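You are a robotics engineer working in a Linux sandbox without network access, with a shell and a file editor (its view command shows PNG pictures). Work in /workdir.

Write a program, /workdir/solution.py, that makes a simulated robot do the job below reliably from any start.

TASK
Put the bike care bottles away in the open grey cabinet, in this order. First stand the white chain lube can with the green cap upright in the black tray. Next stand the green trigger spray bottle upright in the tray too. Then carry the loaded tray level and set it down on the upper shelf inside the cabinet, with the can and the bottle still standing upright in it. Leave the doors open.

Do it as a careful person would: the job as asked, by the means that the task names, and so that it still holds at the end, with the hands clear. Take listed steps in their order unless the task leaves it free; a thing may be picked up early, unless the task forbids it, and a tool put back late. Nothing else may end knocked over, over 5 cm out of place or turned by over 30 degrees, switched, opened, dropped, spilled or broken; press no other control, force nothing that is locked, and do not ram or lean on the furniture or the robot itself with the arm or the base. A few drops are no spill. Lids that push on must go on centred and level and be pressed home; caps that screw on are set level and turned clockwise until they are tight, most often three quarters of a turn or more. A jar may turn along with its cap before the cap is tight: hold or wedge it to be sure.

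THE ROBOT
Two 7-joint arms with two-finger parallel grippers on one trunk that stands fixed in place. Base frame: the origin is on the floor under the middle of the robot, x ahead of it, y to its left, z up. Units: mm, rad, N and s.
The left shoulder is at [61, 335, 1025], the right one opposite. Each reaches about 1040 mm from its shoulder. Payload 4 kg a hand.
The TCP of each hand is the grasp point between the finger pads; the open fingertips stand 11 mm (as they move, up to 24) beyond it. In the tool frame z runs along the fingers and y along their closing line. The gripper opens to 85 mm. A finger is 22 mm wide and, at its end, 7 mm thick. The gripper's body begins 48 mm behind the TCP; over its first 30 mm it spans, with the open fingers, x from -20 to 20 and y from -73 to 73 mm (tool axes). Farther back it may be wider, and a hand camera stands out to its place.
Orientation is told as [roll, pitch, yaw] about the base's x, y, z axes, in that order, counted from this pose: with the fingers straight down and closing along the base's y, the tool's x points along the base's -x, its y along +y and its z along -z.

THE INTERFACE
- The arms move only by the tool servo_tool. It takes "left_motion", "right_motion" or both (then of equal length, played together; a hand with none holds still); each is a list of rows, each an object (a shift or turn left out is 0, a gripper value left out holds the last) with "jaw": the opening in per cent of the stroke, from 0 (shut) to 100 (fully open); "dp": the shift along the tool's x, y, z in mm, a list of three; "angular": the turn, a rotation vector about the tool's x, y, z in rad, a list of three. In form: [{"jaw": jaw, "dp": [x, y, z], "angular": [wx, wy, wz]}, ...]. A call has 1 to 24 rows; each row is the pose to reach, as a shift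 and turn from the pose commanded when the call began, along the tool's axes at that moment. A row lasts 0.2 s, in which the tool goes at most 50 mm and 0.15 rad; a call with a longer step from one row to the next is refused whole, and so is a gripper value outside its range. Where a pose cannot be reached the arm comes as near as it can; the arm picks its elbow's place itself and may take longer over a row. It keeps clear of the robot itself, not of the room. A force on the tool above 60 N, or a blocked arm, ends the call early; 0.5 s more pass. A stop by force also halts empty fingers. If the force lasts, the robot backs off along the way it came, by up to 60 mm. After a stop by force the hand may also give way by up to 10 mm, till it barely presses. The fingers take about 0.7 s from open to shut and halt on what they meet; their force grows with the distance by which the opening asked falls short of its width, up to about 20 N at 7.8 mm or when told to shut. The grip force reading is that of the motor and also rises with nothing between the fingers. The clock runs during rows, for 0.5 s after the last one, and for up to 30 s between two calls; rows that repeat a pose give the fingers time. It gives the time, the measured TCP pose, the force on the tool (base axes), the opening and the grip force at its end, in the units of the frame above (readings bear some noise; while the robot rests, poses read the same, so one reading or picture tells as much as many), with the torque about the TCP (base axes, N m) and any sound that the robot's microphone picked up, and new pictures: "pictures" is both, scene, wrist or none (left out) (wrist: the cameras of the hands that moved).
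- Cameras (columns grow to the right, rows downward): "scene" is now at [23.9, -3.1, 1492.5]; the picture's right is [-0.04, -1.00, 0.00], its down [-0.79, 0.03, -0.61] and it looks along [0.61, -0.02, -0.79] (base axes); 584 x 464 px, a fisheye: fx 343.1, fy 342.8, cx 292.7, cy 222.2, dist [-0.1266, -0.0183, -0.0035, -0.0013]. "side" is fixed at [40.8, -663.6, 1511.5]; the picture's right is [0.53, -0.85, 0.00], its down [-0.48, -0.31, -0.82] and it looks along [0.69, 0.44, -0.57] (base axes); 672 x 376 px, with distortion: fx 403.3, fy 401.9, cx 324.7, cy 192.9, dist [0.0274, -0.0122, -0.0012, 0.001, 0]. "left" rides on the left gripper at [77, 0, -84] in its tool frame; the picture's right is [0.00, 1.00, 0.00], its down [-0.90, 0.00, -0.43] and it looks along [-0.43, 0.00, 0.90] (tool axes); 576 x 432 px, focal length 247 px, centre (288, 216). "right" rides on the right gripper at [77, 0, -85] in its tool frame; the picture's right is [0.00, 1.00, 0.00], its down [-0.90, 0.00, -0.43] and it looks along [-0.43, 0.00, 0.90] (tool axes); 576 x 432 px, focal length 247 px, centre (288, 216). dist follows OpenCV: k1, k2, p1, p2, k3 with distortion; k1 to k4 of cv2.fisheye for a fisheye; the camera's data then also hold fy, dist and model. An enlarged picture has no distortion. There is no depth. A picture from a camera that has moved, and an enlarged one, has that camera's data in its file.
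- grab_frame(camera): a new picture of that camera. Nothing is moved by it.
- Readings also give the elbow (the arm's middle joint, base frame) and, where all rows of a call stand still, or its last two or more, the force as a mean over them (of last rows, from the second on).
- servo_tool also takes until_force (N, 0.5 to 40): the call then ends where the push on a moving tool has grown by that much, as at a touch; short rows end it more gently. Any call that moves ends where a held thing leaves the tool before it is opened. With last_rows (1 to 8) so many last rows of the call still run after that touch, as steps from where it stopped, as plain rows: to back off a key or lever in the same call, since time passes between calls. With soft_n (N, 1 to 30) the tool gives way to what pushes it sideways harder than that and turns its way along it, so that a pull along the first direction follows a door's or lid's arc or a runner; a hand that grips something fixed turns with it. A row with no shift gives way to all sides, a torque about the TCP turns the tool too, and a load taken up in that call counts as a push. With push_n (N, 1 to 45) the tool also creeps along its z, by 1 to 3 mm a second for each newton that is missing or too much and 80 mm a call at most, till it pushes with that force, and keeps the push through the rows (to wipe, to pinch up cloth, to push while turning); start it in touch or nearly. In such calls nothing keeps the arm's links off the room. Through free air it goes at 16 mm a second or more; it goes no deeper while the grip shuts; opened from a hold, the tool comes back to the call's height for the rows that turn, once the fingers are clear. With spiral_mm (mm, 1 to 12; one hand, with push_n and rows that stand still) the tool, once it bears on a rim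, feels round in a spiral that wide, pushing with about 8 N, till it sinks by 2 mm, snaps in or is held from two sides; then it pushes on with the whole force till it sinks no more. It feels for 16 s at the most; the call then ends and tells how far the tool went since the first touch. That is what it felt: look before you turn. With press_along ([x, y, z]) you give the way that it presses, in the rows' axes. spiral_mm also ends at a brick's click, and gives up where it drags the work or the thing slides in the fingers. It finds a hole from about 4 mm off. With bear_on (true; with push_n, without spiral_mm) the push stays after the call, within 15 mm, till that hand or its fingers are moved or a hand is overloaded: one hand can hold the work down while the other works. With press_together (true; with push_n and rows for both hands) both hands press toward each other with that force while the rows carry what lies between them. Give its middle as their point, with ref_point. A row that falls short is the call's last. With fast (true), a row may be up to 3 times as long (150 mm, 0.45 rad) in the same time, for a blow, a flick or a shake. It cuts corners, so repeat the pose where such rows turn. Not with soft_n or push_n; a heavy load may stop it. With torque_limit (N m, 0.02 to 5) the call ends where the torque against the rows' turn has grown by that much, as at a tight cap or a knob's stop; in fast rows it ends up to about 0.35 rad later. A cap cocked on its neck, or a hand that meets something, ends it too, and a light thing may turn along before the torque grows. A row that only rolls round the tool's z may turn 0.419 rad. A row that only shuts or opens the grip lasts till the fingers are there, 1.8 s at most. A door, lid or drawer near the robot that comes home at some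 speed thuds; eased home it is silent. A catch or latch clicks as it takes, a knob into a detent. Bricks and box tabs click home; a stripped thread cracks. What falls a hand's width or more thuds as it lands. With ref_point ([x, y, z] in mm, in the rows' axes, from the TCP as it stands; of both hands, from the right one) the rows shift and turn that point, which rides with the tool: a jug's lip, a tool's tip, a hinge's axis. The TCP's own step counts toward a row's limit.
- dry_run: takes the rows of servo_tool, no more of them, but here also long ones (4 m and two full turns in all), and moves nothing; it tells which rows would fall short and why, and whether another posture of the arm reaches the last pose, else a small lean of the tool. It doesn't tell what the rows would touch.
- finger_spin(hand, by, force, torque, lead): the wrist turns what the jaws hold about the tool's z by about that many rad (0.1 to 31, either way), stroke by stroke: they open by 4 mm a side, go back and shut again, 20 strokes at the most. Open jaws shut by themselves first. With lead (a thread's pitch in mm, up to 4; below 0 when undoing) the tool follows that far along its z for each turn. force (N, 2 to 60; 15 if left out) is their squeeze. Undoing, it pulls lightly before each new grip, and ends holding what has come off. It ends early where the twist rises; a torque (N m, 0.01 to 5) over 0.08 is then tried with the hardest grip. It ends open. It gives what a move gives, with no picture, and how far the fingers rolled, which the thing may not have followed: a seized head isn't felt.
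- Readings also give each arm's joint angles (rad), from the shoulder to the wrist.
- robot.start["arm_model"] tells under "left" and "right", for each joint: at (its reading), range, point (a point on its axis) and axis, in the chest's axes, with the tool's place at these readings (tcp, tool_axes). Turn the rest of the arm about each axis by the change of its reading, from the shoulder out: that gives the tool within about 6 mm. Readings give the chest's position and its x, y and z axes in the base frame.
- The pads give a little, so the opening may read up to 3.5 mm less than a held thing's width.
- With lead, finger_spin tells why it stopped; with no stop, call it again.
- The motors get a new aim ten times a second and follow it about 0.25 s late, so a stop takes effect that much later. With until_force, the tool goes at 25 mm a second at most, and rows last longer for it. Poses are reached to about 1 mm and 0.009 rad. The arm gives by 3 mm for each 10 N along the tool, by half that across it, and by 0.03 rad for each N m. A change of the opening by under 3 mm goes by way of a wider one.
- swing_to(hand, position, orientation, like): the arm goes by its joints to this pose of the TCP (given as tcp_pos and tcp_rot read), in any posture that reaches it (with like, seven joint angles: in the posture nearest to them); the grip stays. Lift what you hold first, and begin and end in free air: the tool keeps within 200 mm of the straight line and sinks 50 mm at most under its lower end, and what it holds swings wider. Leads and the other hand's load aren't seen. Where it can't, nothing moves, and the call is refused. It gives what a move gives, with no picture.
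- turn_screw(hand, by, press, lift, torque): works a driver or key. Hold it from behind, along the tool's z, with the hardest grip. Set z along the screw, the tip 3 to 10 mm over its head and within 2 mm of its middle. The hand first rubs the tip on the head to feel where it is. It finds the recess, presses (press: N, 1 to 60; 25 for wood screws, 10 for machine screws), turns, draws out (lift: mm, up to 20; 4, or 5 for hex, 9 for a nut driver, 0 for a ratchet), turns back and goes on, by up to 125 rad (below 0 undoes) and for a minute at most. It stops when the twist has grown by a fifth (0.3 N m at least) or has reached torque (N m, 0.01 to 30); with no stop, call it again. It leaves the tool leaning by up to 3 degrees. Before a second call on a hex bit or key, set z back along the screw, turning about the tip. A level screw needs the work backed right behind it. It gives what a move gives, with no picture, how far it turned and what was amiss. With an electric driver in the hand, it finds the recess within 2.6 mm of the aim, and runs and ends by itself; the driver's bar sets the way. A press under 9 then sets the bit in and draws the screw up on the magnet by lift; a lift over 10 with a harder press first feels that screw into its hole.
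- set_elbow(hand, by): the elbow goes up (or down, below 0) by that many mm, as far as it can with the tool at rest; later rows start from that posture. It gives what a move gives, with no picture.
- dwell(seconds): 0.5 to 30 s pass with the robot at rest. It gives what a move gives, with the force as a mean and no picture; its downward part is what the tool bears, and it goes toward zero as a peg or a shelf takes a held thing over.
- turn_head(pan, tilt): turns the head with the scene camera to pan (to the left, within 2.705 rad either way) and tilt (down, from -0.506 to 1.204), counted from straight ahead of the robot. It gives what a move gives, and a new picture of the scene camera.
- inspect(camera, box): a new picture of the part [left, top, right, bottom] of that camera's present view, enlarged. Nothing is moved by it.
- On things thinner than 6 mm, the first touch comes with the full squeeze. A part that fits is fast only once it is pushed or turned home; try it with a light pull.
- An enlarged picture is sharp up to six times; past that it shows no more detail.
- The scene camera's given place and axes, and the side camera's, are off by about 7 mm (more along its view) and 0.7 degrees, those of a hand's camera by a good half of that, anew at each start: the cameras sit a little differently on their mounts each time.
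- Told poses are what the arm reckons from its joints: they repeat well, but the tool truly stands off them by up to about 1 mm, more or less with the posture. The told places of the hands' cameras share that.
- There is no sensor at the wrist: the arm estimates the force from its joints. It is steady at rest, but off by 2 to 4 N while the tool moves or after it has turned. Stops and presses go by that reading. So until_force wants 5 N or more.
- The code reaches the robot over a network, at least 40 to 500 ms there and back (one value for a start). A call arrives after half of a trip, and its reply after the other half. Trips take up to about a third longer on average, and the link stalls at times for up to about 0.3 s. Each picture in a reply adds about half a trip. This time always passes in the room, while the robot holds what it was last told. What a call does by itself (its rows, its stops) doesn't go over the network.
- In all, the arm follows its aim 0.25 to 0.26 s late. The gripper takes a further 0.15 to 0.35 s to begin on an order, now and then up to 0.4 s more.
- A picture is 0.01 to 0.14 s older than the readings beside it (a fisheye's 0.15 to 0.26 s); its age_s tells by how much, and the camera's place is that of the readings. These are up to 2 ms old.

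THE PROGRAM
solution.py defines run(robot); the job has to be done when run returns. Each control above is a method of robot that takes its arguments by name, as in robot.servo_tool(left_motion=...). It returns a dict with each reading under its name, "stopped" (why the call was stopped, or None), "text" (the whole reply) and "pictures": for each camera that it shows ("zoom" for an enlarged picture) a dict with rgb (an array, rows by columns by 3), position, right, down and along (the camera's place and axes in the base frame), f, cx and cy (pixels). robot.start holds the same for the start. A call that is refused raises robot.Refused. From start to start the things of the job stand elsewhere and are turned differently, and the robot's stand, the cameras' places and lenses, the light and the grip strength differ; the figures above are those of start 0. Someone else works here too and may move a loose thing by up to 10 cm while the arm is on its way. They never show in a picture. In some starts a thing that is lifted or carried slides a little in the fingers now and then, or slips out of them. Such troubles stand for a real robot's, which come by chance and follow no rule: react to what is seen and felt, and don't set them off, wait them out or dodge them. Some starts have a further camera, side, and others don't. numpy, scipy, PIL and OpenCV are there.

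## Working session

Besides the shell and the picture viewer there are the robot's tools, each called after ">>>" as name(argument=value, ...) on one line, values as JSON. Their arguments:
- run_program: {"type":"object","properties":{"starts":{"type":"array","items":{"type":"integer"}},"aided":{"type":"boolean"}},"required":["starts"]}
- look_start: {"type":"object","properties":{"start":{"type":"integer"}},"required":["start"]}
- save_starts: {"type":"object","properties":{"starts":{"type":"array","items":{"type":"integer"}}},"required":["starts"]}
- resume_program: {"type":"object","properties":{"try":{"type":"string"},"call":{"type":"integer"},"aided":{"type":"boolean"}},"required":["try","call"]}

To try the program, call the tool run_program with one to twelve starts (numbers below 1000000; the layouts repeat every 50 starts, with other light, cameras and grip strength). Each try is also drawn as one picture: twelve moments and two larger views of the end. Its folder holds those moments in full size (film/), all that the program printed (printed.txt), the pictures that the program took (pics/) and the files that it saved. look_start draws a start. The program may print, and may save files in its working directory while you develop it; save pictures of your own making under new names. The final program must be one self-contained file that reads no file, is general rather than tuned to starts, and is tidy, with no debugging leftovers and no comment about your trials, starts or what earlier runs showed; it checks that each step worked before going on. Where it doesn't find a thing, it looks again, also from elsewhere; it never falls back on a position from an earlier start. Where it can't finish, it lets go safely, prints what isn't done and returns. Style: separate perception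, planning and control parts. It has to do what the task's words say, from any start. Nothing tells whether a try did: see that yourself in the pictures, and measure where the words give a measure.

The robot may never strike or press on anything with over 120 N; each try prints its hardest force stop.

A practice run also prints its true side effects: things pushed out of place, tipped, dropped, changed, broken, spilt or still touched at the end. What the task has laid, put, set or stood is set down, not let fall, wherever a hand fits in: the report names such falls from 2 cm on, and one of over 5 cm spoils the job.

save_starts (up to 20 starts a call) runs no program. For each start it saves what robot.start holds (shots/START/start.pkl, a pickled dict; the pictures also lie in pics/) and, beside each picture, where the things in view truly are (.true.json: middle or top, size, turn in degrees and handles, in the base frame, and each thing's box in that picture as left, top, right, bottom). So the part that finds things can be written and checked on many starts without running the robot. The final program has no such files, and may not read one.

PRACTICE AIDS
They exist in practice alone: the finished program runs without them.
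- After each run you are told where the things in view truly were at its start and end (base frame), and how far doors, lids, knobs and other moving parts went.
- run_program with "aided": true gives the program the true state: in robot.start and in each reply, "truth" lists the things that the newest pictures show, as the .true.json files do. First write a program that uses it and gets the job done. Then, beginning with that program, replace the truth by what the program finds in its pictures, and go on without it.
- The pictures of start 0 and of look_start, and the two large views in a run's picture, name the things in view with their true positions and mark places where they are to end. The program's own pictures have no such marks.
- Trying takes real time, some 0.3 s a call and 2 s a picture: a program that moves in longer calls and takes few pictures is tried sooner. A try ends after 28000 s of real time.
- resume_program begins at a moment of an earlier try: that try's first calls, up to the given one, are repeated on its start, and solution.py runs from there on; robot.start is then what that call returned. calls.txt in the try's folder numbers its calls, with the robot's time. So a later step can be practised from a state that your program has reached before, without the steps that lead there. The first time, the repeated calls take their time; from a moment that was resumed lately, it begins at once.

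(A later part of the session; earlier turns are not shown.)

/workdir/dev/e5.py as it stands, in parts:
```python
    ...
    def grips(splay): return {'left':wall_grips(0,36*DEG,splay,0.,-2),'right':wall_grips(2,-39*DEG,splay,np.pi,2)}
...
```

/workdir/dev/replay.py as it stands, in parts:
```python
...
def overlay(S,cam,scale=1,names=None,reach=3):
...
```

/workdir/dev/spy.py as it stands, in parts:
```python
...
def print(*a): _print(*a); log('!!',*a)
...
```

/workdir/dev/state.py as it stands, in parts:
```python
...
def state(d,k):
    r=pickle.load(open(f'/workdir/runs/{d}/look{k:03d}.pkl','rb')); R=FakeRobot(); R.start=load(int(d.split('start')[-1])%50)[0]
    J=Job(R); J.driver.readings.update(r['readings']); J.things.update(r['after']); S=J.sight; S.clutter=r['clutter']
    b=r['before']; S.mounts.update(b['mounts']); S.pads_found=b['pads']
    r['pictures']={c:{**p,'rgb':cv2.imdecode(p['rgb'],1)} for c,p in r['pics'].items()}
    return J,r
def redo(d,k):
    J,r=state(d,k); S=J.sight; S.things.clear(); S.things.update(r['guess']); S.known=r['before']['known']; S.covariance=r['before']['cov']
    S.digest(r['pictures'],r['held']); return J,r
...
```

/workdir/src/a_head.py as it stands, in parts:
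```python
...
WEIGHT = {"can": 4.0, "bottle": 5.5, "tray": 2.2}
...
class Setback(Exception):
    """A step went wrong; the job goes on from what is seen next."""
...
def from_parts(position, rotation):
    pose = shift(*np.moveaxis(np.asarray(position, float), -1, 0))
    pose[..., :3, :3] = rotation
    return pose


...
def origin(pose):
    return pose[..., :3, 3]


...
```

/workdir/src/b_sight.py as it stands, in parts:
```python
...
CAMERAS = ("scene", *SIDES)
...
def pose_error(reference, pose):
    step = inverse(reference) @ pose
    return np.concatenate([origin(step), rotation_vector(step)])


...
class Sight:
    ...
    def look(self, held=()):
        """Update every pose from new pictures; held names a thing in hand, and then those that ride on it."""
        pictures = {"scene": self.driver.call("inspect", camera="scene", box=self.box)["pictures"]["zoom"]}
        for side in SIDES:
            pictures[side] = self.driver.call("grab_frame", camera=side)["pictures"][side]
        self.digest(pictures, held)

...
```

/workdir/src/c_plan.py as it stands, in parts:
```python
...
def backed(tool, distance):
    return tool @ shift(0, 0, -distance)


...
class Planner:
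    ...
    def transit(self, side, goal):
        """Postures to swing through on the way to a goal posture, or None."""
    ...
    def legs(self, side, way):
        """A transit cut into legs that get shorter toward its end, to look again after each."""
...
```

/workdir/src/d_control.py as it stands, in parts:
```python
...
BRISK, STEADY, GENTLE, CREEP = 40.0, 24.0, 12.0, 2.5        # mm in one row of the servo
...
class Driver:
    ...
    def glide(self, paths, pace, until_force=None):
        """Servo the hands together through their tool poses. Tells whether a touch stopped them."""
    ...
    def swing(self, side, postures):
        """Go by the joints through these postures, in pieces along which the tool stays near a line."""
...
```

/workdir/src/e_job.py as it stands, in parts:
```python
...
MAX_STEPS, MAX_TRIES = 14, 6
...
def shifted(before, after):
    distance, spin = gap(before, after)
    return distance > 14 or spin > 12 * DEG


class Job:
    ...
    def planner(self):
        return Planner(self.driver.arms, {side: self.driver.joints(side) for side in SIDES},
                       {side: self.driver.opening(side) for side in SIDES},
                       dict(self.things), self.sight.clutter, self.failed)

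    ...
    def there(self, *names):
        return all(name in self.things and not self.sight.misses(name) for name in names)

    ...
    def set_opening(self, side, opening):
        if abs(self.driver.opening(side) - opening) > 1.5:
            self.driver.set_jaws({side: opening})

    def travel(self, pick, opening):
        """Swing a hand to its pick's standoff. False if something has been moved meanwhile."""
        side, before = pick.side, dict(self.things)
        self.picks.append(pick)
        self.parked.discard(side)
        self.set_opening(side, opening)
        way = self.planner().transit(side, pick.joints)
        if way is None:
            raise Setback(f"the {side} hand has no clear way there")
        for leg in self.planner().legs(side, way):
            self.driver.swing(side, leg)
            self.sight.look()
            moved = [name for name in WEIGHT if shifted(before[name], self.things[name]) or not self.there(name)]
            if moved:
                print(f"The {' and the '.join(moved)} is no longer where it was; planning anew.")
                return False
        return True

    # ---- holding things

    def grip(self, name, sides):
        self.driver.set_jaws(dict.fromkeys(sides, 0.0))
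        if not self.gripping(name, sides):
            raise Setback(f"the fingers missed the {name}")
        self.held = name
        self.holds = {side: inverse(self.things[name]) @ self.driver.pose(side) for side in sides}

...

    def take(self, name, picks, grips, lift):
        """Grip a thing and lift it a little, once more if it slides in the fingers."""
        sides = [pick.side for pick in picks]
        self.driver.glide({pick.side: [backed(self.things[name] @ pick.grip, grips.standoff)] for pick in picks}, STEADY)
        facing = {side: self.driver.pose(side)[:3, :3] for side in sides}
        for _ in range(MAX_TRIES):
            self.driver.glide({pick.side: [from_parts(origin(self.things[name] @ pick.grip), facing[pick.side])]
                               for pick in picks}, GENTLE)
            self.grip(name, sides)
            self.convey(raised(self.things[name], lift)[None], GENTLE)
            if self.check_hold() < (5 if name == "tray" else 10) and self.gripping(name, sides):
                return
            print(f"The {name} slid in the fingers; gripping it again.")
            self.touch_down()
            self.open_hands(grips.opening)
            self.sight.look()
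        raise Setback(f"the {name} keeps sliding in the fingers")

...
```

```bash
cd /workdir && cat dev/spy.py; cat runs/031_start107/log.txt | cut -c1-200 | head -150
```

```text
# dev only: records looks and logs
import pickle,time
np.set_printoptions(precision=1,suppress=True,linewidth=200)
def desc(T,C=np.eye(4)):
    T=inverse(C)@T; return '(%.0f %.0f %.0f %.0f t%.0f)'%(*origin(T),yaw_of(T)/DEG,tilt_of(T)/DEG)
LOG=[]
def log(*a):
    open('log.txt','a').write(' '.join(map(str,a))+'\n')
_digest=Sight.digest
def digest(self,pictures,held):
    d=self.driver; guess=dict(self.things); t=time.process_time()
    before=dict(known=dict(self.known),cov=self.covariance.copy(),mounts=dict(self.mounts),pads=set(self.pads_found))
    _digest(self,pictures,held); LOG.append(0); C=self.things['cabinet']
    pics={c:{**p,'rgb':cv2.imencode('.jpg',p['rgb'],[cv2.IMWRITE_JPEG_QUALITY,97,cv2.IMWRITE_JPEG_SAMPLING_FACTOR,cv2.IMWRITE_JPEG_SAMPLING_FACTOR_444])[1]} for c,p in pictures.items()}
    pickle.dump(dict(pics=pics,guess=guess,after=dict(self.things),held=list(held),before=before,clutter=self.clutter,readings={k:v for k,v in d.readings.items() if k not in('pictures','text','truth')}),open('look%03d.pkl'%len(LOG),'wb'))
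    log('%3d t%.0f %.1fs'%(len(LOG),d.readings['t'],time.process_time()-t),'w %.0f %.0f'%(d.opening('left'),d.opening('right')),*['%s%s%s %.2f'%(n[:3],'*' if n in held else '',desc(self.things[n],C if n!='cabinet' else np.eye(4)),self.support(n)) for n in self.things])
Sight.digest=digest
def wrap(cls,name,show=lambda a,r:''):
    f=getattr(cls,name)
    def g(self,*a,**k):
        if cls is Job: log('>',name,*[x for x in a if isinstance(x,str)])
        t=time.process_time(); r=f(self,*a,**k)
        if cls is not Job: log('  ',name,'%.1fs'%(time.process_time()-t),show(self,a,r))
        return r
    setattr(cls,name,g)
for n in('survey','move','take','carry_tray','let_go','withdraw','release','bear'): wrap(Job,n)
wrap(Planner,'loading_place',lambda s,a,r: r is not None and desc(r,s.cabinet))
wrap(Planner,'carry',lambda s,a,r: r and ('%.2f'%r.route.comfort,desc(r.route.poses[-1],s.cabinet)))
wrap(Planner,'transfer',lambda s,a,r: r and (a[0],r[0].side,'%.2f'%r[1].comfort))
_print=print
def print(*a): _print(*a); log('!!',*a)
_check=Job.check_hold
def check(self):
    r=_check(self)
    if abs(r)>4: print('   slid',self.held,'%.0f'%r,'look',len(LOG))
    return r
Job.check_hold=check
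_call=Driver.call
def call(self,control,**k):
    j0={s:self.joints(s) for s in SIDES}
    r=_call(self,control,**k)
    if control=='swing_to':
        j=self.joints(k['hand']); e=length(j-np.array(k['like']))
        open('swings.txt','a').write(' '.join('%.3f'%x for x in [e,*j0[k['hand']],*k['like'],*j])+'\n')
        if e>0.2 or r.get('stopped'): log('   swing off %.2f'%e,k['hand'],'from',np.round(j0[k['hand']],2).tolist(),'like',np.round(k['like'],2).tolist(),'got',np.round(j,2).tolist(),r['text'][:300].replace('\n',' | '))
    if r.get('stopped') and not k.get('until_force'): log('   stopped',control,r['stopped'])
    if 'thud' in r['text'] or 'sound' in r['text']: log('   sound',[l for l in r['text'].split('\n') if 'thud' in l or 'sound' in l])
    return r
Driver.call=call
  1 t3 7.4s w 85 85 cab(536 -119 -0 -0 t0) 0.87 tra(245 -87 900 4 t0) 0.86 bot(299 -298 900 -29 t0) 0.70 can(92 67 900 0 t0) 0.70
> survey
  2 t31 0.3s w 85 85 cab(537 -118 -0 -0 t0) 0.93 tra(245 -86 900 4 t0) 0.92 bot(299 -297 900 -30 t0) 0.91 can(92 67 900 -0 t0) 0.97
   transfer 0.3s ('tray', 'right', '1.00')
   transfer 1.1s ('can', 'right', '1.00')
   transfer 0.3s ('bottle', 'right', '1.00')
   carry 1.2s ('0.62', '(133 80 482 -0 t0)')
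   loading_place 2.9s (105 -120 900 -0 t0)
> move tray
   transfer 0.4s ('tray', 'right', '1.00')
  3 t40 0.4s w 85 34 cab(536 -119 -0 -0 t0) 0.93 tra(245 -85 900 4 t0) 0.89 bot(299 -297 900 -30 t0) 0.89 can(92 67 900 -0 t0) 0.95
  4 t44 0.2s w 85 34 cab(536 -119 -0 -0 t0) 0.92 tra(246 -86 900 4 t0) 0.86 bot(299 -298 900 -30 t0) 0.88 can(92 67 900 -0 t0) 0.95
  5 t47 0.3s w 85 34 cab(536 -119 -0 -0 t0) 0.92 tra(246 -86 900 4 t0) 0.86 bot(299 -298 900 -28 t0) 0.87 can(92 67 900 -0 t0) 0.95
> take tray
!! Setback: the fingers missed the tray.
> let_go
  6 t55 4.1s w 85 26 cab(536 -119 -0 -0 t0) 0.90 tra(287 -20 900 3 t0) 0.85 bot(299 -299 900 -28 t0) 0.84 can(92 67 900 -0 t0) 0.95
> survey
  7 t71 0.3s w 85 85 cab(537 -119 -0 -0 t0) 0.88 tra(286 -20 900 3 t0) 0.95 bot(298 -297 900 -29 t0) 0.83 can(92 68 900 -0 t0) 0.89
   transfer 0.3s ('tray', 'right', '1.00')
   transfer 0.9s ('can', 'left', '1.00')
   transfer 0.3s ('bottle', 'right', '1.00')
   carry 1.1s ('0.63', '(133 80 482 -0 t0)')
   loading_place 2.6s (105 -120 900 -0 t0)
> move tray
   transfer 0.3s ('tray', 'right', '1.00')
  8 t82 0.4s w 85 34 cab(537 -119 -0 -0 t0) 0.91 tra(287 -20 900 3 t0) 0.88 bot(298 -297 900 -27 t0) 0.85 can(92 67 900 -0 t0) 0.95
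  9 t86 0.3s w 85 34 cab(537 -119 -0 -0 t0) 0.91 tra(287 -20 900 3 t0) 0.86 bot(298 -297 900 -26 t0) 0.84 can(92 67 900 -0 t0) 0.93
 10 t89 0.3s w 85 34 cab(537 -119 -0 -0 t0) 0.90 tra(287 -20 900 3 t0) 0.87 bot(299 -297 900 -27 t0) 0.84 can(92 67 900 -0 t0) 0.95
> take tray
 11 t98 0.3s w 85 4 cab(537 -119 -0 -0 t0) 0.91 tra*(286 -14 914 4 t1) 0.84 bot(298 -297 901 -27 t0) 0.82 can(92 67 900 -0 t0) 0.95
 12 t102 0.4s w 85 4 cab(537 -119 -0 -0 t0) 0.90 tra*(106 -118 914 -1 t0) 0.92 bot(299 -297 901 -28 t0) 0.81 can(92 67 900 -0 t0) 0.95
 13 t107 0.3s w 85 4 cab(537 -119 -0 -0 t0) 0.88 tra*(107 -118 899 -1 t1) 0.90 bot(299 -297 901 -28 t0) 0.85 can(92 67 900 -0 t0) 0.95
> release
> survey
 14 t121 0.2s w 85 85 cab(537 -119 -0 -0 t0) 0.87 tra(105 -118 900 -2 t0) 0.88 bot(298 -296 901 -29 t0) 0.84 can(91 68 900 -0 t0) 0.91
> move can
   transfer 0.7s ('can', 'left', '1.00')
 15 t127 0.3s w 85 85 cab(537 -119 -0 -0 t0) 0.89 tra(104 -118 900 -2 t0) 0.81 bot(298 -296 901 -30 t0) 0.81 can(92 68 900 -0 t0) 0.91
 16 t130 0.3s w 85 85 cab(537 -119 -0 -0 t0) 0.84 tra(101 -118 900 -2 t0) 0.85 bot(298 -296 901 -31 t0) 0.81 can(92 68 900 -0 t0) 0.86
 17 t136 0.3s w 85 85 cab(537 -119 -0 -0 t0) 0.86 tra(100 -118 900 -2 t0) 0.82 bot(298 -296 901 -30 t0) 0.84 can(92 68 900 -0 t0) 0.90
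> take can
 18 t145 0.4s w 66 85 cab(537 -119 -0 -0 t0) 0.83 tra(103 -119 900 -1 t0) 0.82 bot(298 -296 901 -30 t0) 0.82 can*(92 68 928 -0 t0) 0.83
 19 t149 0.4s w 66 85 cab(537 -119 -0 -0 t0) 0.88 tra(103 -119 900 -1 t0) 0.82 bot(298 -296 901 -30 t0) 0.76 can*(103 31 962 -0 t1) 0.85
 20 t153 0.3s w 66 85 cab(537 -119 -0 -0 t0) 0.91 tra(104 -118 900 -2 t0) 0.87 bot(298 -296 901 -30 t0) 0.76 can*(150 -120 962 -1 t0) 0.93
 21 t162 0.3s w 66 85 cab(537 -119 -0 -0 t0) 0.89 tra(104 -119 900 -2 t0) 0.88 bot(298 -296 901 -30 t0) 0.79 can*(151 -120 905 -1 t0) 0.93
> release
> survey
 22 t180 0.3s w 85 85 cab(537 -120 -0 -0 t0) 0.86 tra(103 -119 900 -2 t0) 0.93 bot(298 -296 901 -30 t0) 0.82 can(150 -121 904 -1 t0) 0.90
> move bottle
   transfer 0.2s ('bottle', 'right', '1.00')
 23 t186 0.2s w 85 85 cab(537 -120 -0 -0 t0) 0.89 tra(103 -118 900 -2 t0) 0.95 bot(298 -297 901 -30 t0) 0.87 can(151 -121 904 -1 t0) 0.85
 24 t191 0.2s w 85 85 cab(537 -120 -0 -0 t0) 0.90 tra(104 -118 900 -1 t0) 0.91 bot(298 -297 901 -30 t0) 0.90 can(151 -121 904 -1 t0) 0.85
 25 t194 0.3s w 85 85 cab(538 -120 -0 -0 t0) 0.89 tra(104 -118 900 -2 t0) 0.94 bot(298 -297 901 -31 t0) 0.90 can(151 -121 904 -1 t0) 0.85
> take bottle
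 26 t203 0.4s w 85 70 cab(538 -120 -0 -0 t0) 0.89 tra(103 -118 900 -1 t0) 0.96 bot*(299 -297 928 -31 t0) 0.82 can(151 -121 904 -1 t0) 0.89
 27 t208 0.3s w 85 70 cab(538 -120 -0 -0 t0) 0.89 tra(103 -117 900 -1 t0) 0.93 bot*(122 -259 963 -15 t0) 0.79 can(150 -122 904 -1 t0) 0.95
 28 t212 0.4s w 85 70 cab(538 -120 -0 -0 t0) 0.91 tra(102 -117 900 -1 t0) 0.90 bot*(66 -115 962 -0 t1) 0.77 can(150 -122 904 -1 t0) 0.94
 29 t222 0.3s w 85 70 cab(538 -120 -0 -0 t0) 0.92 tra(103 -117 900 -1 t0) 0.92 bot*(66 -115 905 0 t1) 0.86 can(150 -121 904 -1 t0) 0.95
> release
> survey
 30 t237 0.3s w 85 85 cab(538 -120 -0 -0 t0) 0.88 tra(102 -118 900 -2 t0) 0.95 bot(66 -116 905 1 t0) 0.81 can(149 -121 904 -1 t0) 0.95
> carry_tray
   carry 10.3s ('0.79', '(133 80 482 0 t0)')
 31 t260 0.2s w 26 85 cab(538 -120 -0 -0 t0) 0.89 tra(102 -117 900 -2 t0) 0.91 bot(66 -116 905 1 t0) 0.75 can(149 -121 904 -1 t0) 0.93
 32 t265 0.2s w 26 85 cab(538 -120 -0 -0 t0) 0.93 tra(103 -117 900 -2 t0) 0.76 bot(67 -116 905 1 t0) 0.75 can(149 -121 904 -1 t0) 0.92
 33 t268 0.2s w 26 85 cab(538 -120 -0 -0 t0) 0.94 tra(103 -118 900 -2 t0) 0.82 bot(66 -115 905 0 t0) 0.77 can(149 -120 904 -1 t0) 0.92
   swing off 0.65 right from [-1.13, 0.5, -1.1, 0.61, -0.14, 1.26, 0.14] like [-1.24, 0.75, -1.28, 1.13, -0.6, 0.38, 0.75] got [-1.16, 0.64, -0.96, 1.13, -1.06, 0.51, 1.02] t: 275.6 | left_tcp_pos: [5
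!! Setback: a swing went astray (None).
> let_go
 34 t276 0.2s w 26 26 cab(538 -120 -0 -0 t0) 0.85 tra(103 -117 900 -2 t0) 0.79 bot(66 -115 905 0 t0) 0.86 can(150 -121 904 -1 t0) 0.82
> survey
 35 t297 0.3s w 85 85 cab(538 -120 -1 -0 t0) 0.90 tra(103 -117 900 -1 t0) 0.97 bot(66 -115 905 0 t0) 0.88 can(149 -121 904 -1 t0) 0.93
> carry_tray
   carry 7.2s ('0.79', '(133 5 482 -0 t0)')
 36 t320 0.2s w 26 85 cab(538 -120 -1 -0 t0) 0.93 tra(102 -116 900 -1 t0) 0.93 bot(67 -115 905 0 t0) 0.84 can(149 -121 904 -1 t0) 0.88
 37 t324 0.3s w 26 85 cab(538 -120 -1 -0 t0) 0.93 tra(103 -116 900 -1 t0) 0.91 bot(67 -115 905 0 t0) 0.84 can(148 -121 904 -1 t0) 0.88
 38 t328 0.3s w 26 85 cab(539 -120 -1 -0 t0) 0.93 tra(103 -117 901 -1 t0) 0.87 bot(66 -115 905 0 t0) 0.85 can(149 -121 904 -1 t0) 0.88
 39 t336 0.3s w 26 26 cab(539 -120 -1 -0 t0) 0.94 tra(104 -116 901 -1 t0) 0.83 bot(66 -115 905 0 t0) 0.77 can(149 -121 904 -1 t0) 0.58
 40 t341 0.2s w 26 26 cab(539 -120 -1 -0 t0) 0.93 tra(104 -117 901 -1 t0) 0.78 bot(66 -115 905 0 t0) 0.85 can(149 -121 904 -1 t0) 0.89
 41 t343 0.2s w 26 26 cab(539 -120 -1 -0 t0) 0.92 tra(103 -117 901 -1 t0) 0.75 bot(66 -115 905 0 t0) 0.83 can(149 -121 904 -1 t0) 0.86
> take tray
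 42 t352 0.3s w 6 6 cab(539 -120 -1 -0 t0) 0.93 tra*(103 -117 915 -1 t1) 0.83 bot*(66 -115 920 0 t1) 0.85 can*(149 -122 919 -1 t1) 0.71
> bear
 43 t358 0.2s w 7 5 cab(538 -120 -1 -0 t0) 0.82 tra*(-154 63 894 -45 t1) 0.57 bot*(-179 88 899 -44 t2) 0.75 can*(-121 26 897 -45 t2) 0.79
!!    slid tray 5 look 43
 44 t364 0.4s w 7 5 cab(538 -120 -1 -0 t0) 0.90 tra*(-110 45 593 -34 t0) 0.52 bot*(-139 65 598 -33 t1) 0.72 can*(-70 16 597 -34 t0) 0.00
> release
 45 t377 0.3s w 26 26 cab(538 -120 -1 -0 t0) 0.93 tra(133 4 483 -2 t0) 0.52 bot(97 7 487 3 t0) 0.65 can(180 0 486 0 t0) 0.64
> withdraw
 46 t382 0.2s w 26 26 cab(538 -120 -1 -0 t0) 0.93 tra(133 4 483 -1 t0) 0.60 bot(97 7 487 3 t0) 0.68 can(180 0 486 0 t0) 0.64
!! The loaded tray stands on the upper shelf.
```

```bash
cd /workdir && ls runs/031_start107 | head -80; head -50 runs/031_start107/calls.txt | cut -c1-160; ls runs/031_start107/film; cat runs/031_start107/printed.txt
```

```text
calls.txt
film
film.png
log.txt
look001.pkl
look002.pkl
look003.pkl
look004.pkl
look005.pkl
look006.pkl
look007.pkl
look008.pkl
look009.pkl
look010.pkl
look011.pkl
look012.pkl
look013.pkl
look014.pkl
look015.pkl
look016.pkl
look017.pkl
look018.pkl
look019.pkl
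look020.pkl
look021.pkl
look022.pkl
look023.pkl
look024.pkl
look025.pkl
look026.pkl
look027.pkl
look028.pkl
look029.pkl
look030.pkl
look031.pkl
look032.pkl
look033.pkl
look034.pkl
look035.pkl
look036.pkl
look037.pkl
look038.pkl
look039.pkl
look040.pkl
look041.pkl
look042.pkl
look043.pkl
look044.pkl
look045.pkl
look046.pkl
pics
printed.txt
solution.py
swings.txt
1 2.7 s turn_head
2 3.1 s inspect
3 3.5 s grab_frame
4 3.9 s grab_frame
5 16.0 s swing_to
6 20.3 s swing_to
7 22.1 s servo_tool
8 25.0 s swing_to
9 31.3 s swing_to
10 31.6 s inspect
11 32.1 s grab_frame
12 32.5 s grab_frame
13 38.0 s servo_tool
14 40.5 s swing_to
15 40.8 s inspect
16 41.2 s grab_frame
17 41.6 s grab_frame
18 43.8 s swing_to
19 44.1 s inspect
20 44.5 s grab_frame
21 44.9 s grab_frame
22 47.0 s swing_to
23 47.2 s inspect
24 47.6 s grab_frame
25 48.0 s grab_frame
26 49.9 s servo_tool
27 52.4 s servo_tool
28 53.8 s servo_tool
29 55.2 s servo_tool
30 55.4 s inspect
31 55.8 s grab_frame
32 56.2 s grab_frame
33 62.6 s servo_tool
34 64.4 s servo_tool
35 66.9 s swing_to
36 70.8 s swing_to
37 71.0 s inspect
38 71.4 s grab_frame
39 71.8 s grab_frame
40 77.2 s servo_tool
41 80.5 s swing_to
42 82.4 s swing_to
43 82.6 s inspect
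44 83.0 s grab_frame
45 83.4 s grab_frame
46 85.8 s swing_to
47 86.0 s inspect
48 86.5 s grab_frame
49 86.9 s grab_frame
50 89.2 s swing_to
00_0s.png
01_22s.png
02_50s.png
03_71s.png
04_95s.png
05_114s.png
06_143s.png
07_173s.png
08_222s.png
09_265s.png
10_331s.png
11_384s.png
Setback: the fingers missed the tray.
Setback: a swing went astray (None).
   slid tray 5 look 43
The loaded tray stands on the upper shelf.
```

```bash
cd /workdir && cat runs/031_*/swings.txt | python -c "
import sys,numpy as np
a=np.loadtxt(sys.stdin); print(len(a)); np.set_printoptions(precision=2,suppress=True,linewidth=200)
i=np.argsort(-a[:,0])[:14]
for r in a[i]: print('%.2f'%r[0],r[1:8],r[8:15],r[15:]-r[8:15])
print(np.percentile(a[:,0],[50,75,90,95,99]))
"
```

```text
228
0.65 [-1.13  0.5  -1.1   0.61 -0.14  1.26  0.14] [-1.24  0.75 -1.27  1.13 -0.6   0.38  0.75] [ 0.08 -0.12  0.31  0.   -0.47  0.13  0.27]
0.26 [-1.19  0.84 -1.68  1.14 -0.44  0.63  0.83] [-0.62  1.02 -1.67  1.36 -0.92 -0.43  1.25] [-0.01 -0.09  0.13 -0.    0.05  0.09 -0.18]
0.14 [-0.69  0.66 -0.94  1.74 -0.93 -1.19  0.93] [-0.62  0.79 -1.27  1.87 -1.15 -1.26  1.06] [ 0.02 -0.06  0.08  0.   -0.02  0.08 -0.04]
0.14 [-0.06  0.76 -1.34  2.19 -1.06 -1.18  1.02] [-0.18  0.68 -1.38  2.2  -1.08 -0.61  1.11] [ 0.02 -0.06  0.07 -0.    0.03  0.08 -0.06]
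0.14 [-0.63  0.93 -1.54  1.35 -0.86 -0.33  1.07] [-0.38  1.09 -1.67  1.45 -1.12 -0.88  1.42] [-0.01 -0.06  0.08 -0.   -0.04  0.07 -0.04]
0.13 [-0.6   0.73 -1.19  1.87 -1.18 -1.18  1.02] [-0.56  0.85 -1.42  1.95 -1.29 -1.27  1.12] [ 0.01 -0.06  0.07  0.   -0.03  0.08 -0.02]
0.13 [-0.55  0.79 -1.35  1.95 -1.32 -1.19  1.09] [-0.51  0.9  -1.55  2.01 -1.42 -1.28  1.17] [-0.   -0.07  0.07  0.01 -0.02  0.09 -0.02]
0.13 [ 0.18  0.19  0.13  1.99 -0.13  0.34 -0.14] [ 0.29  0.28 -0.01  2.06  0.05  0.07 -0.35] [ 0.01  0.    0.01  0.   -0.09  0.    0.09]
0.13 [-0.25  1.08 -1.58  1.5  -1.29 -1.06  1.5 ] [-0.12  1.18 -1.66  1.56 -1.35 -1.38  1.62] [-0.   -0.06  0.07 -0.   -0.05  0.07 -0.01]
0.13 [-0.39  1.03 -1.58  1.45 -1.17 -0.81  1.38] [-0.25  1.13 -1.66  1.5  -1.24 -1.13  1.52] [-0.   -0.06  0.08 -0.   -0.05  0.07 -0.02]
0.12 [-1.21  0.24 -1.96  1.37  0.23  1.85  2.44] [-1.22  0.18 -2.    1.33  0.2   1.65  2.38] [ 0.09  0.03  0.03 -0.    0.04  0.01 -0.05]
0.12 [-0.61  0.43 -0.52  1.73 -0.83 -0.43  0.82] [-0.73  0.7  -1.02  1.74 -0.91 -1.24  0.96] [ 0.04 -0.04  0.08  0.   -0.02  0.05 -0.04]
0.12 [-1.58  0.6  -1.29  1.68 -0.75  0.77  1.43] [-0.75  0.54 -1.12  1.63 -1.09 -0.46  0.87] [ 0.04 -0.04  0.08 -0.    0.    0.05 -0.05]
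0.12 [-0.57  0.35 -0.44  1.8  -1.16  0.34  1.26] [-0.68  0.67 -1.05  1.85 -1.43 -0.3   1.66] [ 0.03 -0.04  0.08  0.   -0.01  0.07 -0.02]
[0.04 0.06 0.09 0.12 0.14]
```

View /workdir/runs/031_start107/film.png

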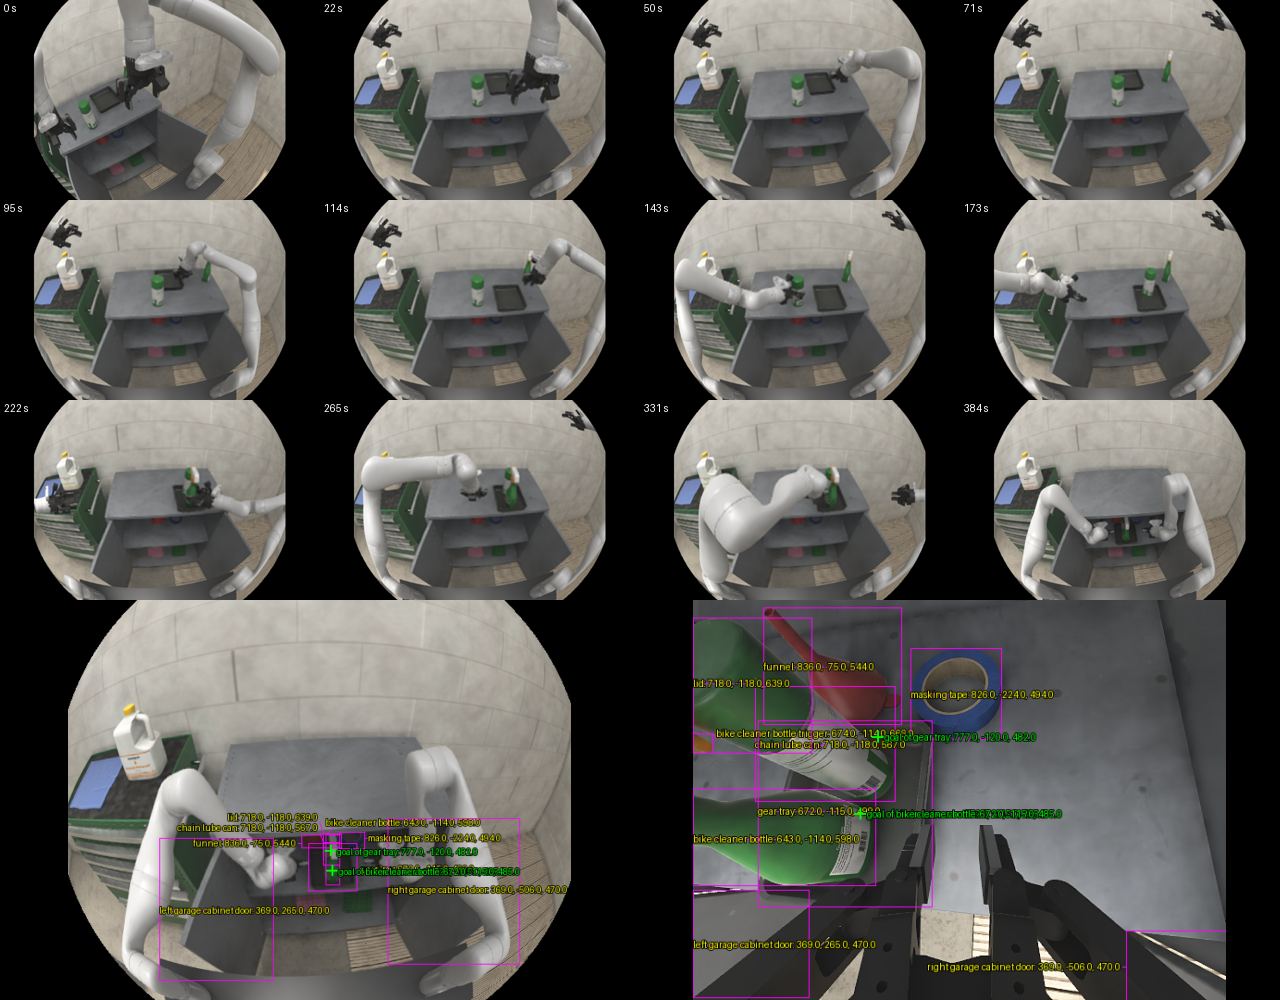

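```bash
cd /workdir && for s in 105 106 108 109 110; do echo == $s; grep -A9 '> take tray' runs/031_start$s/log.txt | tail -10 | sed 's/cab([^)]*) [0-9.]*//' | cut -c1-170; done; cat dev/state.py
```

```text
== 105
> take tray
 33 t228 0.2s w 6 6  tra*(103 -22 915 -1 t1) 0.86 bot*(67 -22 919 -1 t0) 0.79 can*(150 -24 919 -1 t0) 0.79
> bear
 34 t233 0.2s w 5 6  tra*(-155 -44 867 46 t0) 0.51 bot*(-179 -69 871 46 t1) 0.73 can*(-121 -9 870 45 t1) 0.68
 35 t237 0.5s w 6 6  tra*(-100 -25 586 29 t0) 0.57 bot*(-132 -41 591 29 t0) 0.62 can*(-58 0 590 29 t0) 0.70
> release
 36 t249 0.3s w 26 26  tra(136 7 482 -2 t0) 0.72 bot(100 8 486 -2 t0) 0.55 can(183 5 486 -1 t0) 0.55
> withdraw
 37 t253 0.3s w 26 26  tra(136 7 482 -3 t0) 0.71 bot(99 7 486 0 t0) 0.63 can(183 6 486 -1 t0) 0.57
!! The loaded tray stands on the upper shelf.
== 106
> take tray
 32 t215 0.4s w 6 7  tra*(101 43 914 -0 t1) 0.85 bot*(65 42 918 179 t1) 0.77 can*(149 41 918 -0 t1) 0.86
> bear
 33 t219 0.5s w 5 8  tra*(-129 199 929 39 t1) 0.60 bot*(-156 179 933 -140 t1) 0.73 can*(-93 231 933 40 t1) 0.83
 34 t224 0.5s w 5 7  tra*(-139 222 696 43 t0) 0.33 bot*(-164 198 700 -135 t1) 0.58 can*(-105 256 699 45 t1) 0.00
 35 t228 0.5s w 6 7  tra*(-57 104 538 2 t0) 0.78 bot*(-91 101 542 -177 t1) 0.68 can*(-8 105 541 3 t1) 0.75
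!!    slid tray -5 look 35
> release
 36 t239 0.3s w 26 26  tra(157 76 482 -7 t0) 0.62 bot(122 82 486 171 t0) 0.57 can(203 70 486 -9 t0) 0.58
> withdraw
== 108
> take tray
 25 t220 0.3s w 6 6  tra*(135 -16 915 -19 t1) 0.84 bot*(100 -3 919 -18 t1) 0.79 can*(181 -32 919 -3 t1) 0.81
> bear
 26 t225 0.4s w 5 6  tra*(-112 67 923 -28 t1) 0.75 bot*(-143 85 926 -28 t1) 0.81 can*(-69 43 927 -12 t1) 0.81
 27 t230 0.5s w 6 5  tra*(-136 79 721 -30 t1) 0.64 bot*(-167 99 726 -30 t2) 0.59 can*(-93 54 724 -15 t2) 0.06
!!    slid tray 6 look 27
 28 t236 0.4s w 5 6  tra*(-54 -8 540 -13 t1) 0.79 bot*(-91 3 544 -13 t0) 0.54 can*(-7 -20 544 2 t0) 0.89
!!    slid tray -4 look 28
> release
 29 t248 0.2s w 26 26  tra(145 -24 482 -10 t0) 0.76 bot(111 -17 486 -6 t0) 0.49 can(194 -33 486 5 t0) 0.53
== 109
> take tray
 25 t192 0.3s w 6 6  tra*(131 73 915 7 t1) 0.79 bot*(94 70 919 8 t0) 0.83 can*(177 79 919 7 t1) 0.79
> bear
 26 t198 0.3s w 7 5  tra*(-154 44 882 -45 t1) 0.47 bot*(-179 69 887 -45 t2) 0.74 can*(-118 10 885 -45 t2) 0.80
 27 t202 0.5s w 7 5  tra*(-108 43 593 -34 t2) 0.53 bot*(-138 65 597 -34 t1) 0.60 can*(-66 18 597 -34 t1) 0.00
> release
 28 t214 0.2s w 26 26  tra(147 65 482 -11 t0) 0.72 bot(110 72 486 -12 t0) 0.59 can(193 57 486 -10 t0) 0.51
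> withdraw
 29 t218 0.3s w 26 26  tra(145 66 482 -10 t0) 0.84 bot(110 72 486 -10 t0) 0.70 can(193 59 486 -10 t0) 0.52
!! The loaded tray stands on the upper shelf.
== 110
> take tray
 32 t242 0.2s w 6 6  tra*(165 40 915 -1 t1) 0.76 bot*(127 41 919 -1 t1) 0.77 can*(211 36 918 -1 t1) 0.81
> bear
 33 t246 0.3s w 6 6  tra*(-113 141 927 26 t1) 0.69 bot*(-145 127 930 26 t1) 0.81 can*(-68 160 931 26 t1) 0.70
 34 t250 0.5s w 6 6  tra*(-136 159 705 30 t1) 0.51 bot*(-166 142 710 31 t1) 0.48 can*(-92 181 708 31 t1) 0.00
!!    slid tray 7 look 34
 35 t254 0.5s w 5 7  tra*(-68 19 558 10 t1) 0.70 bot*(-101 15 562 10 t1) 0.45 can*(-19 26 562 10 t1) 0.00
!!    slid tray -8 look 35
> release
 36 t264 0.2s w 26 26  tra(134 -41 482 -0 t0) 0.69 bot(98 -39 486 -1 t0) 0.57 can(181 -42 486 0 t0) 0.72
import sys,os; sys.path.insert(0,'/workdir')
from mont import mont
for f in ('src/a_head.py','dev/tr.py','src/b_sight.py','src/c_plan.py','src/d_control.py','src/e_job.py'): exec(compile(open('/workdir/'+f).read(),f,'exec'))
class FakeRobot: pass
def state(d,k):
    r=pickle.load(open(f'/workdir/runs/{d}/look{k:03d}.pkl','rb')); R=FakeRobot(); R.start=load(int(d.split('start')[-1])%50)[0]
    J=Job(R); J.driver.readings.update(r['readings']); J.things.update(r['after']); S=J.sight; S.clutter=r['clutter']
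    b=r['before']; S.mounts.update(b['mounts']); S.pads_found=b['pads']
    r['pictures']={c:{**p,'rgb':cv2.imdecode(p['rgb'],1)} for c,p in r['pics'].items()}
    return J,r
def redo(d,k):
    J,r=state(d,k); S=J.sight; S.things.clear(); S.things.update(r['guess']); S.known=r['before']['known']; S.covariance=r['before']['cov']
    S.digest(r['pictures'],r['held']); return J,r
exec('def overlay'+open('/workdir/dev/replay.py').read().split('def overlay')[1].split('def err')[0])
```

```bash
cd /workdir && export OMP_NUM_THREADS=1 OPENBLAS_NUM_THREADS=1 && cat > /tmp/o1.py <<'E'
exec(open('/workdir/dev/state.py').read())
J,r=redo('031_start110',34); S=J.sight
ims=[overlay(S,c,1.2) for c in CAMERAS]
h=max(i.shape[0] for i in ims)
im=np.hstack([np.pad(i,((0,h-i.shape[0]),(0,0),(0,0))) for i in ims])
from PIL import Image
Image.fromarray(im).save('/workdir/v/o1.png'); print(im.shape)
for n in WEIGHT: print(n,pose_error(r['guess'][n],S.things[n]))
E
python /tmp/o1.py; sed -n '/def overlay/,/def err/p' dev/replay.py
```

```text
(701, 2083, 3)
can [ 0.19 -0.3  -8.09 -0.01  0.01 -0.  ]
bottle [-0.12 -0.56 -7.58 -0.01  0.01 -0.  ]
tray [ 0.52  0.04 -7.82 -0.01  0.01 -0.  ]
def overlay(S,cam,scale=1,names=None,reach=3):
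    v=S.views[cam]; im=cv2.resize(np.clip(v.rgb,0,255).astype(np.uint8),None,fx=scale,fy=scale,interpolation=cv2.INTER_CUBIC)
    outs=[o for n in (names or S.things) for w,o in S.outlines(n,S.things[n]) if w is v]
    if cam in S.open_sides: outs.append(v.outline(EDGES['pads'],S.driver.pose(cam)))
    for o in outs:
        if not len(o.cues): continue
        a=v.agreement(o,2.0)[0]
        for p,s in zip(o.pixels,a): cv2.circle(im,tuple(np.round(((p+.5)*scale-.5)*16).astype(int)),int(16*min(scale*.6,1.4)),(0,255,255) if s>.5 else (255,0,255),-1,cv2.LINE_AA,4)
    return im
def err(n,T,Tt):
```

View /workdir/v/o1.png

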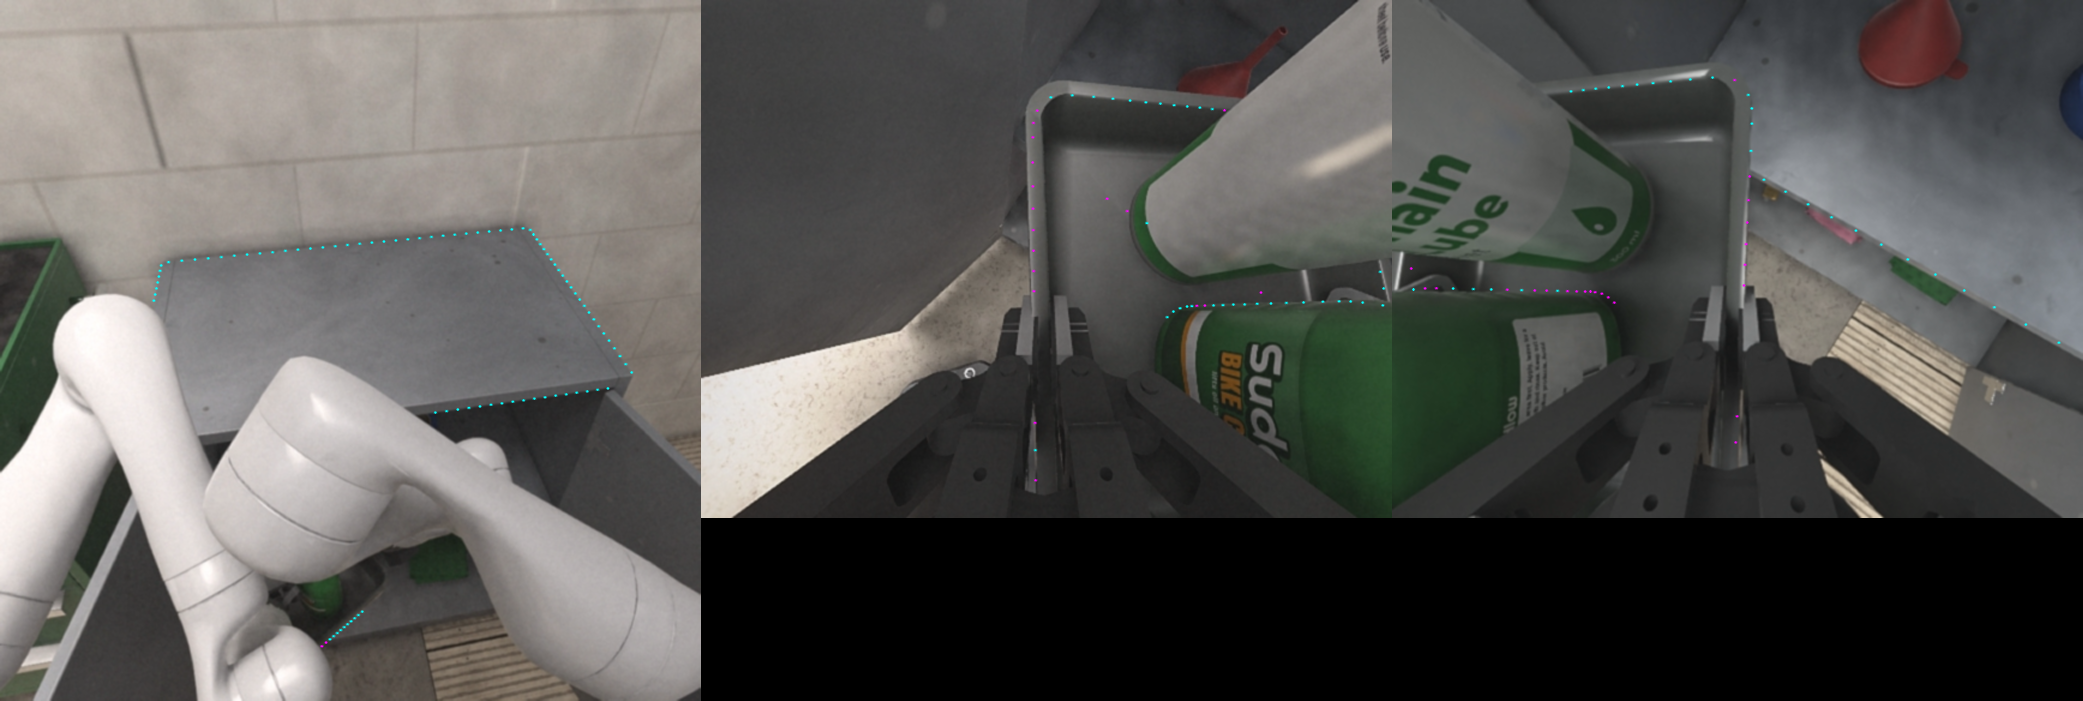

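```bash
cd /workdir && python - <<'E'
import re
p='src/e_job.py'; s=open(p).read()
old=s[s.index('    def travel(self, pick, opening):'):s.index('    # ---- holding things')]
new='''    def travel(self, pick, opening):
        """Swing a hand to its pick's standoff, watching the things on the way."""
        side, before = pick.side, {name: self.things[name] for name in WEIGHT}
        self.picks.append(pick)
        self.parked.discard(side)
        self.set_opening(side, opening)
        way = self.planner().transit(side, pick.joints)
        if way is None:
            raise Setback(f"the {side} hand has no clear way there")
        for leg in self.planner().legs(side, way):
            self.driver.swing(side, leg)
            self.watch(before)

    def watch(self, before):
        """Look again, and break off if one of these things has left the pose that it had."""
        self.sight.look()
        for name, pose in before.items():
            if shifted(pose, self.things[name]) or not self.there(name):
                raise Setback(f"the {name} is no longer where it was")

'''
s=s.replace(old,new)
old=s[s.index('    def take(self, name, picks, grips, lift):'):s.index('            self.grip(name, sides)')]
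new='''    def take(self, name, picks, grips, lift):
        """Close in on a thing, grip it and lift it a little, once more if it slides in the fingers."""
        sides, before = [pick.side for pick in picks], {name: self.things[name]}
        tools = {pick.side: self.things[name] @ pick.grip for pick in picks}

        def close_in(distance):
            self.driver.glide({pick.side: [backed(from_parts(origin(self.things[name] @ pick.grip),
                                                             tools[pick.side][:3, :3]), distance)]
                               for pick in picks}, GENTLE)

        for distance in (grips.standoff, grips.standoff / 2):
            close_in(distance)
        for _ in range(MAX_TRIES):
            close_in(0.0)
'''
print(old)
E
```

```text
    def take(self, name, picks, grips, lift):
        """Grip a thing and lift it a little, once more if it slides in the fingers."""
        sides = [pick.side for pick in picks]
        self.driver.glide({pick.side: [backed(self.things[name] @ pick.grip, grips.standoff)] for pick in picks}, STEADY)
        facing = {side: self.driver.pose(side)[:3, :3] for side in sides}
        for _ in range(MAX_TRIES):
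            self.driver.glide({pick.side: [from_parts(origin(self.things[name] @ pick.grip), facing[pick.side])]
                               for pick in picks}, GENTLE)
```

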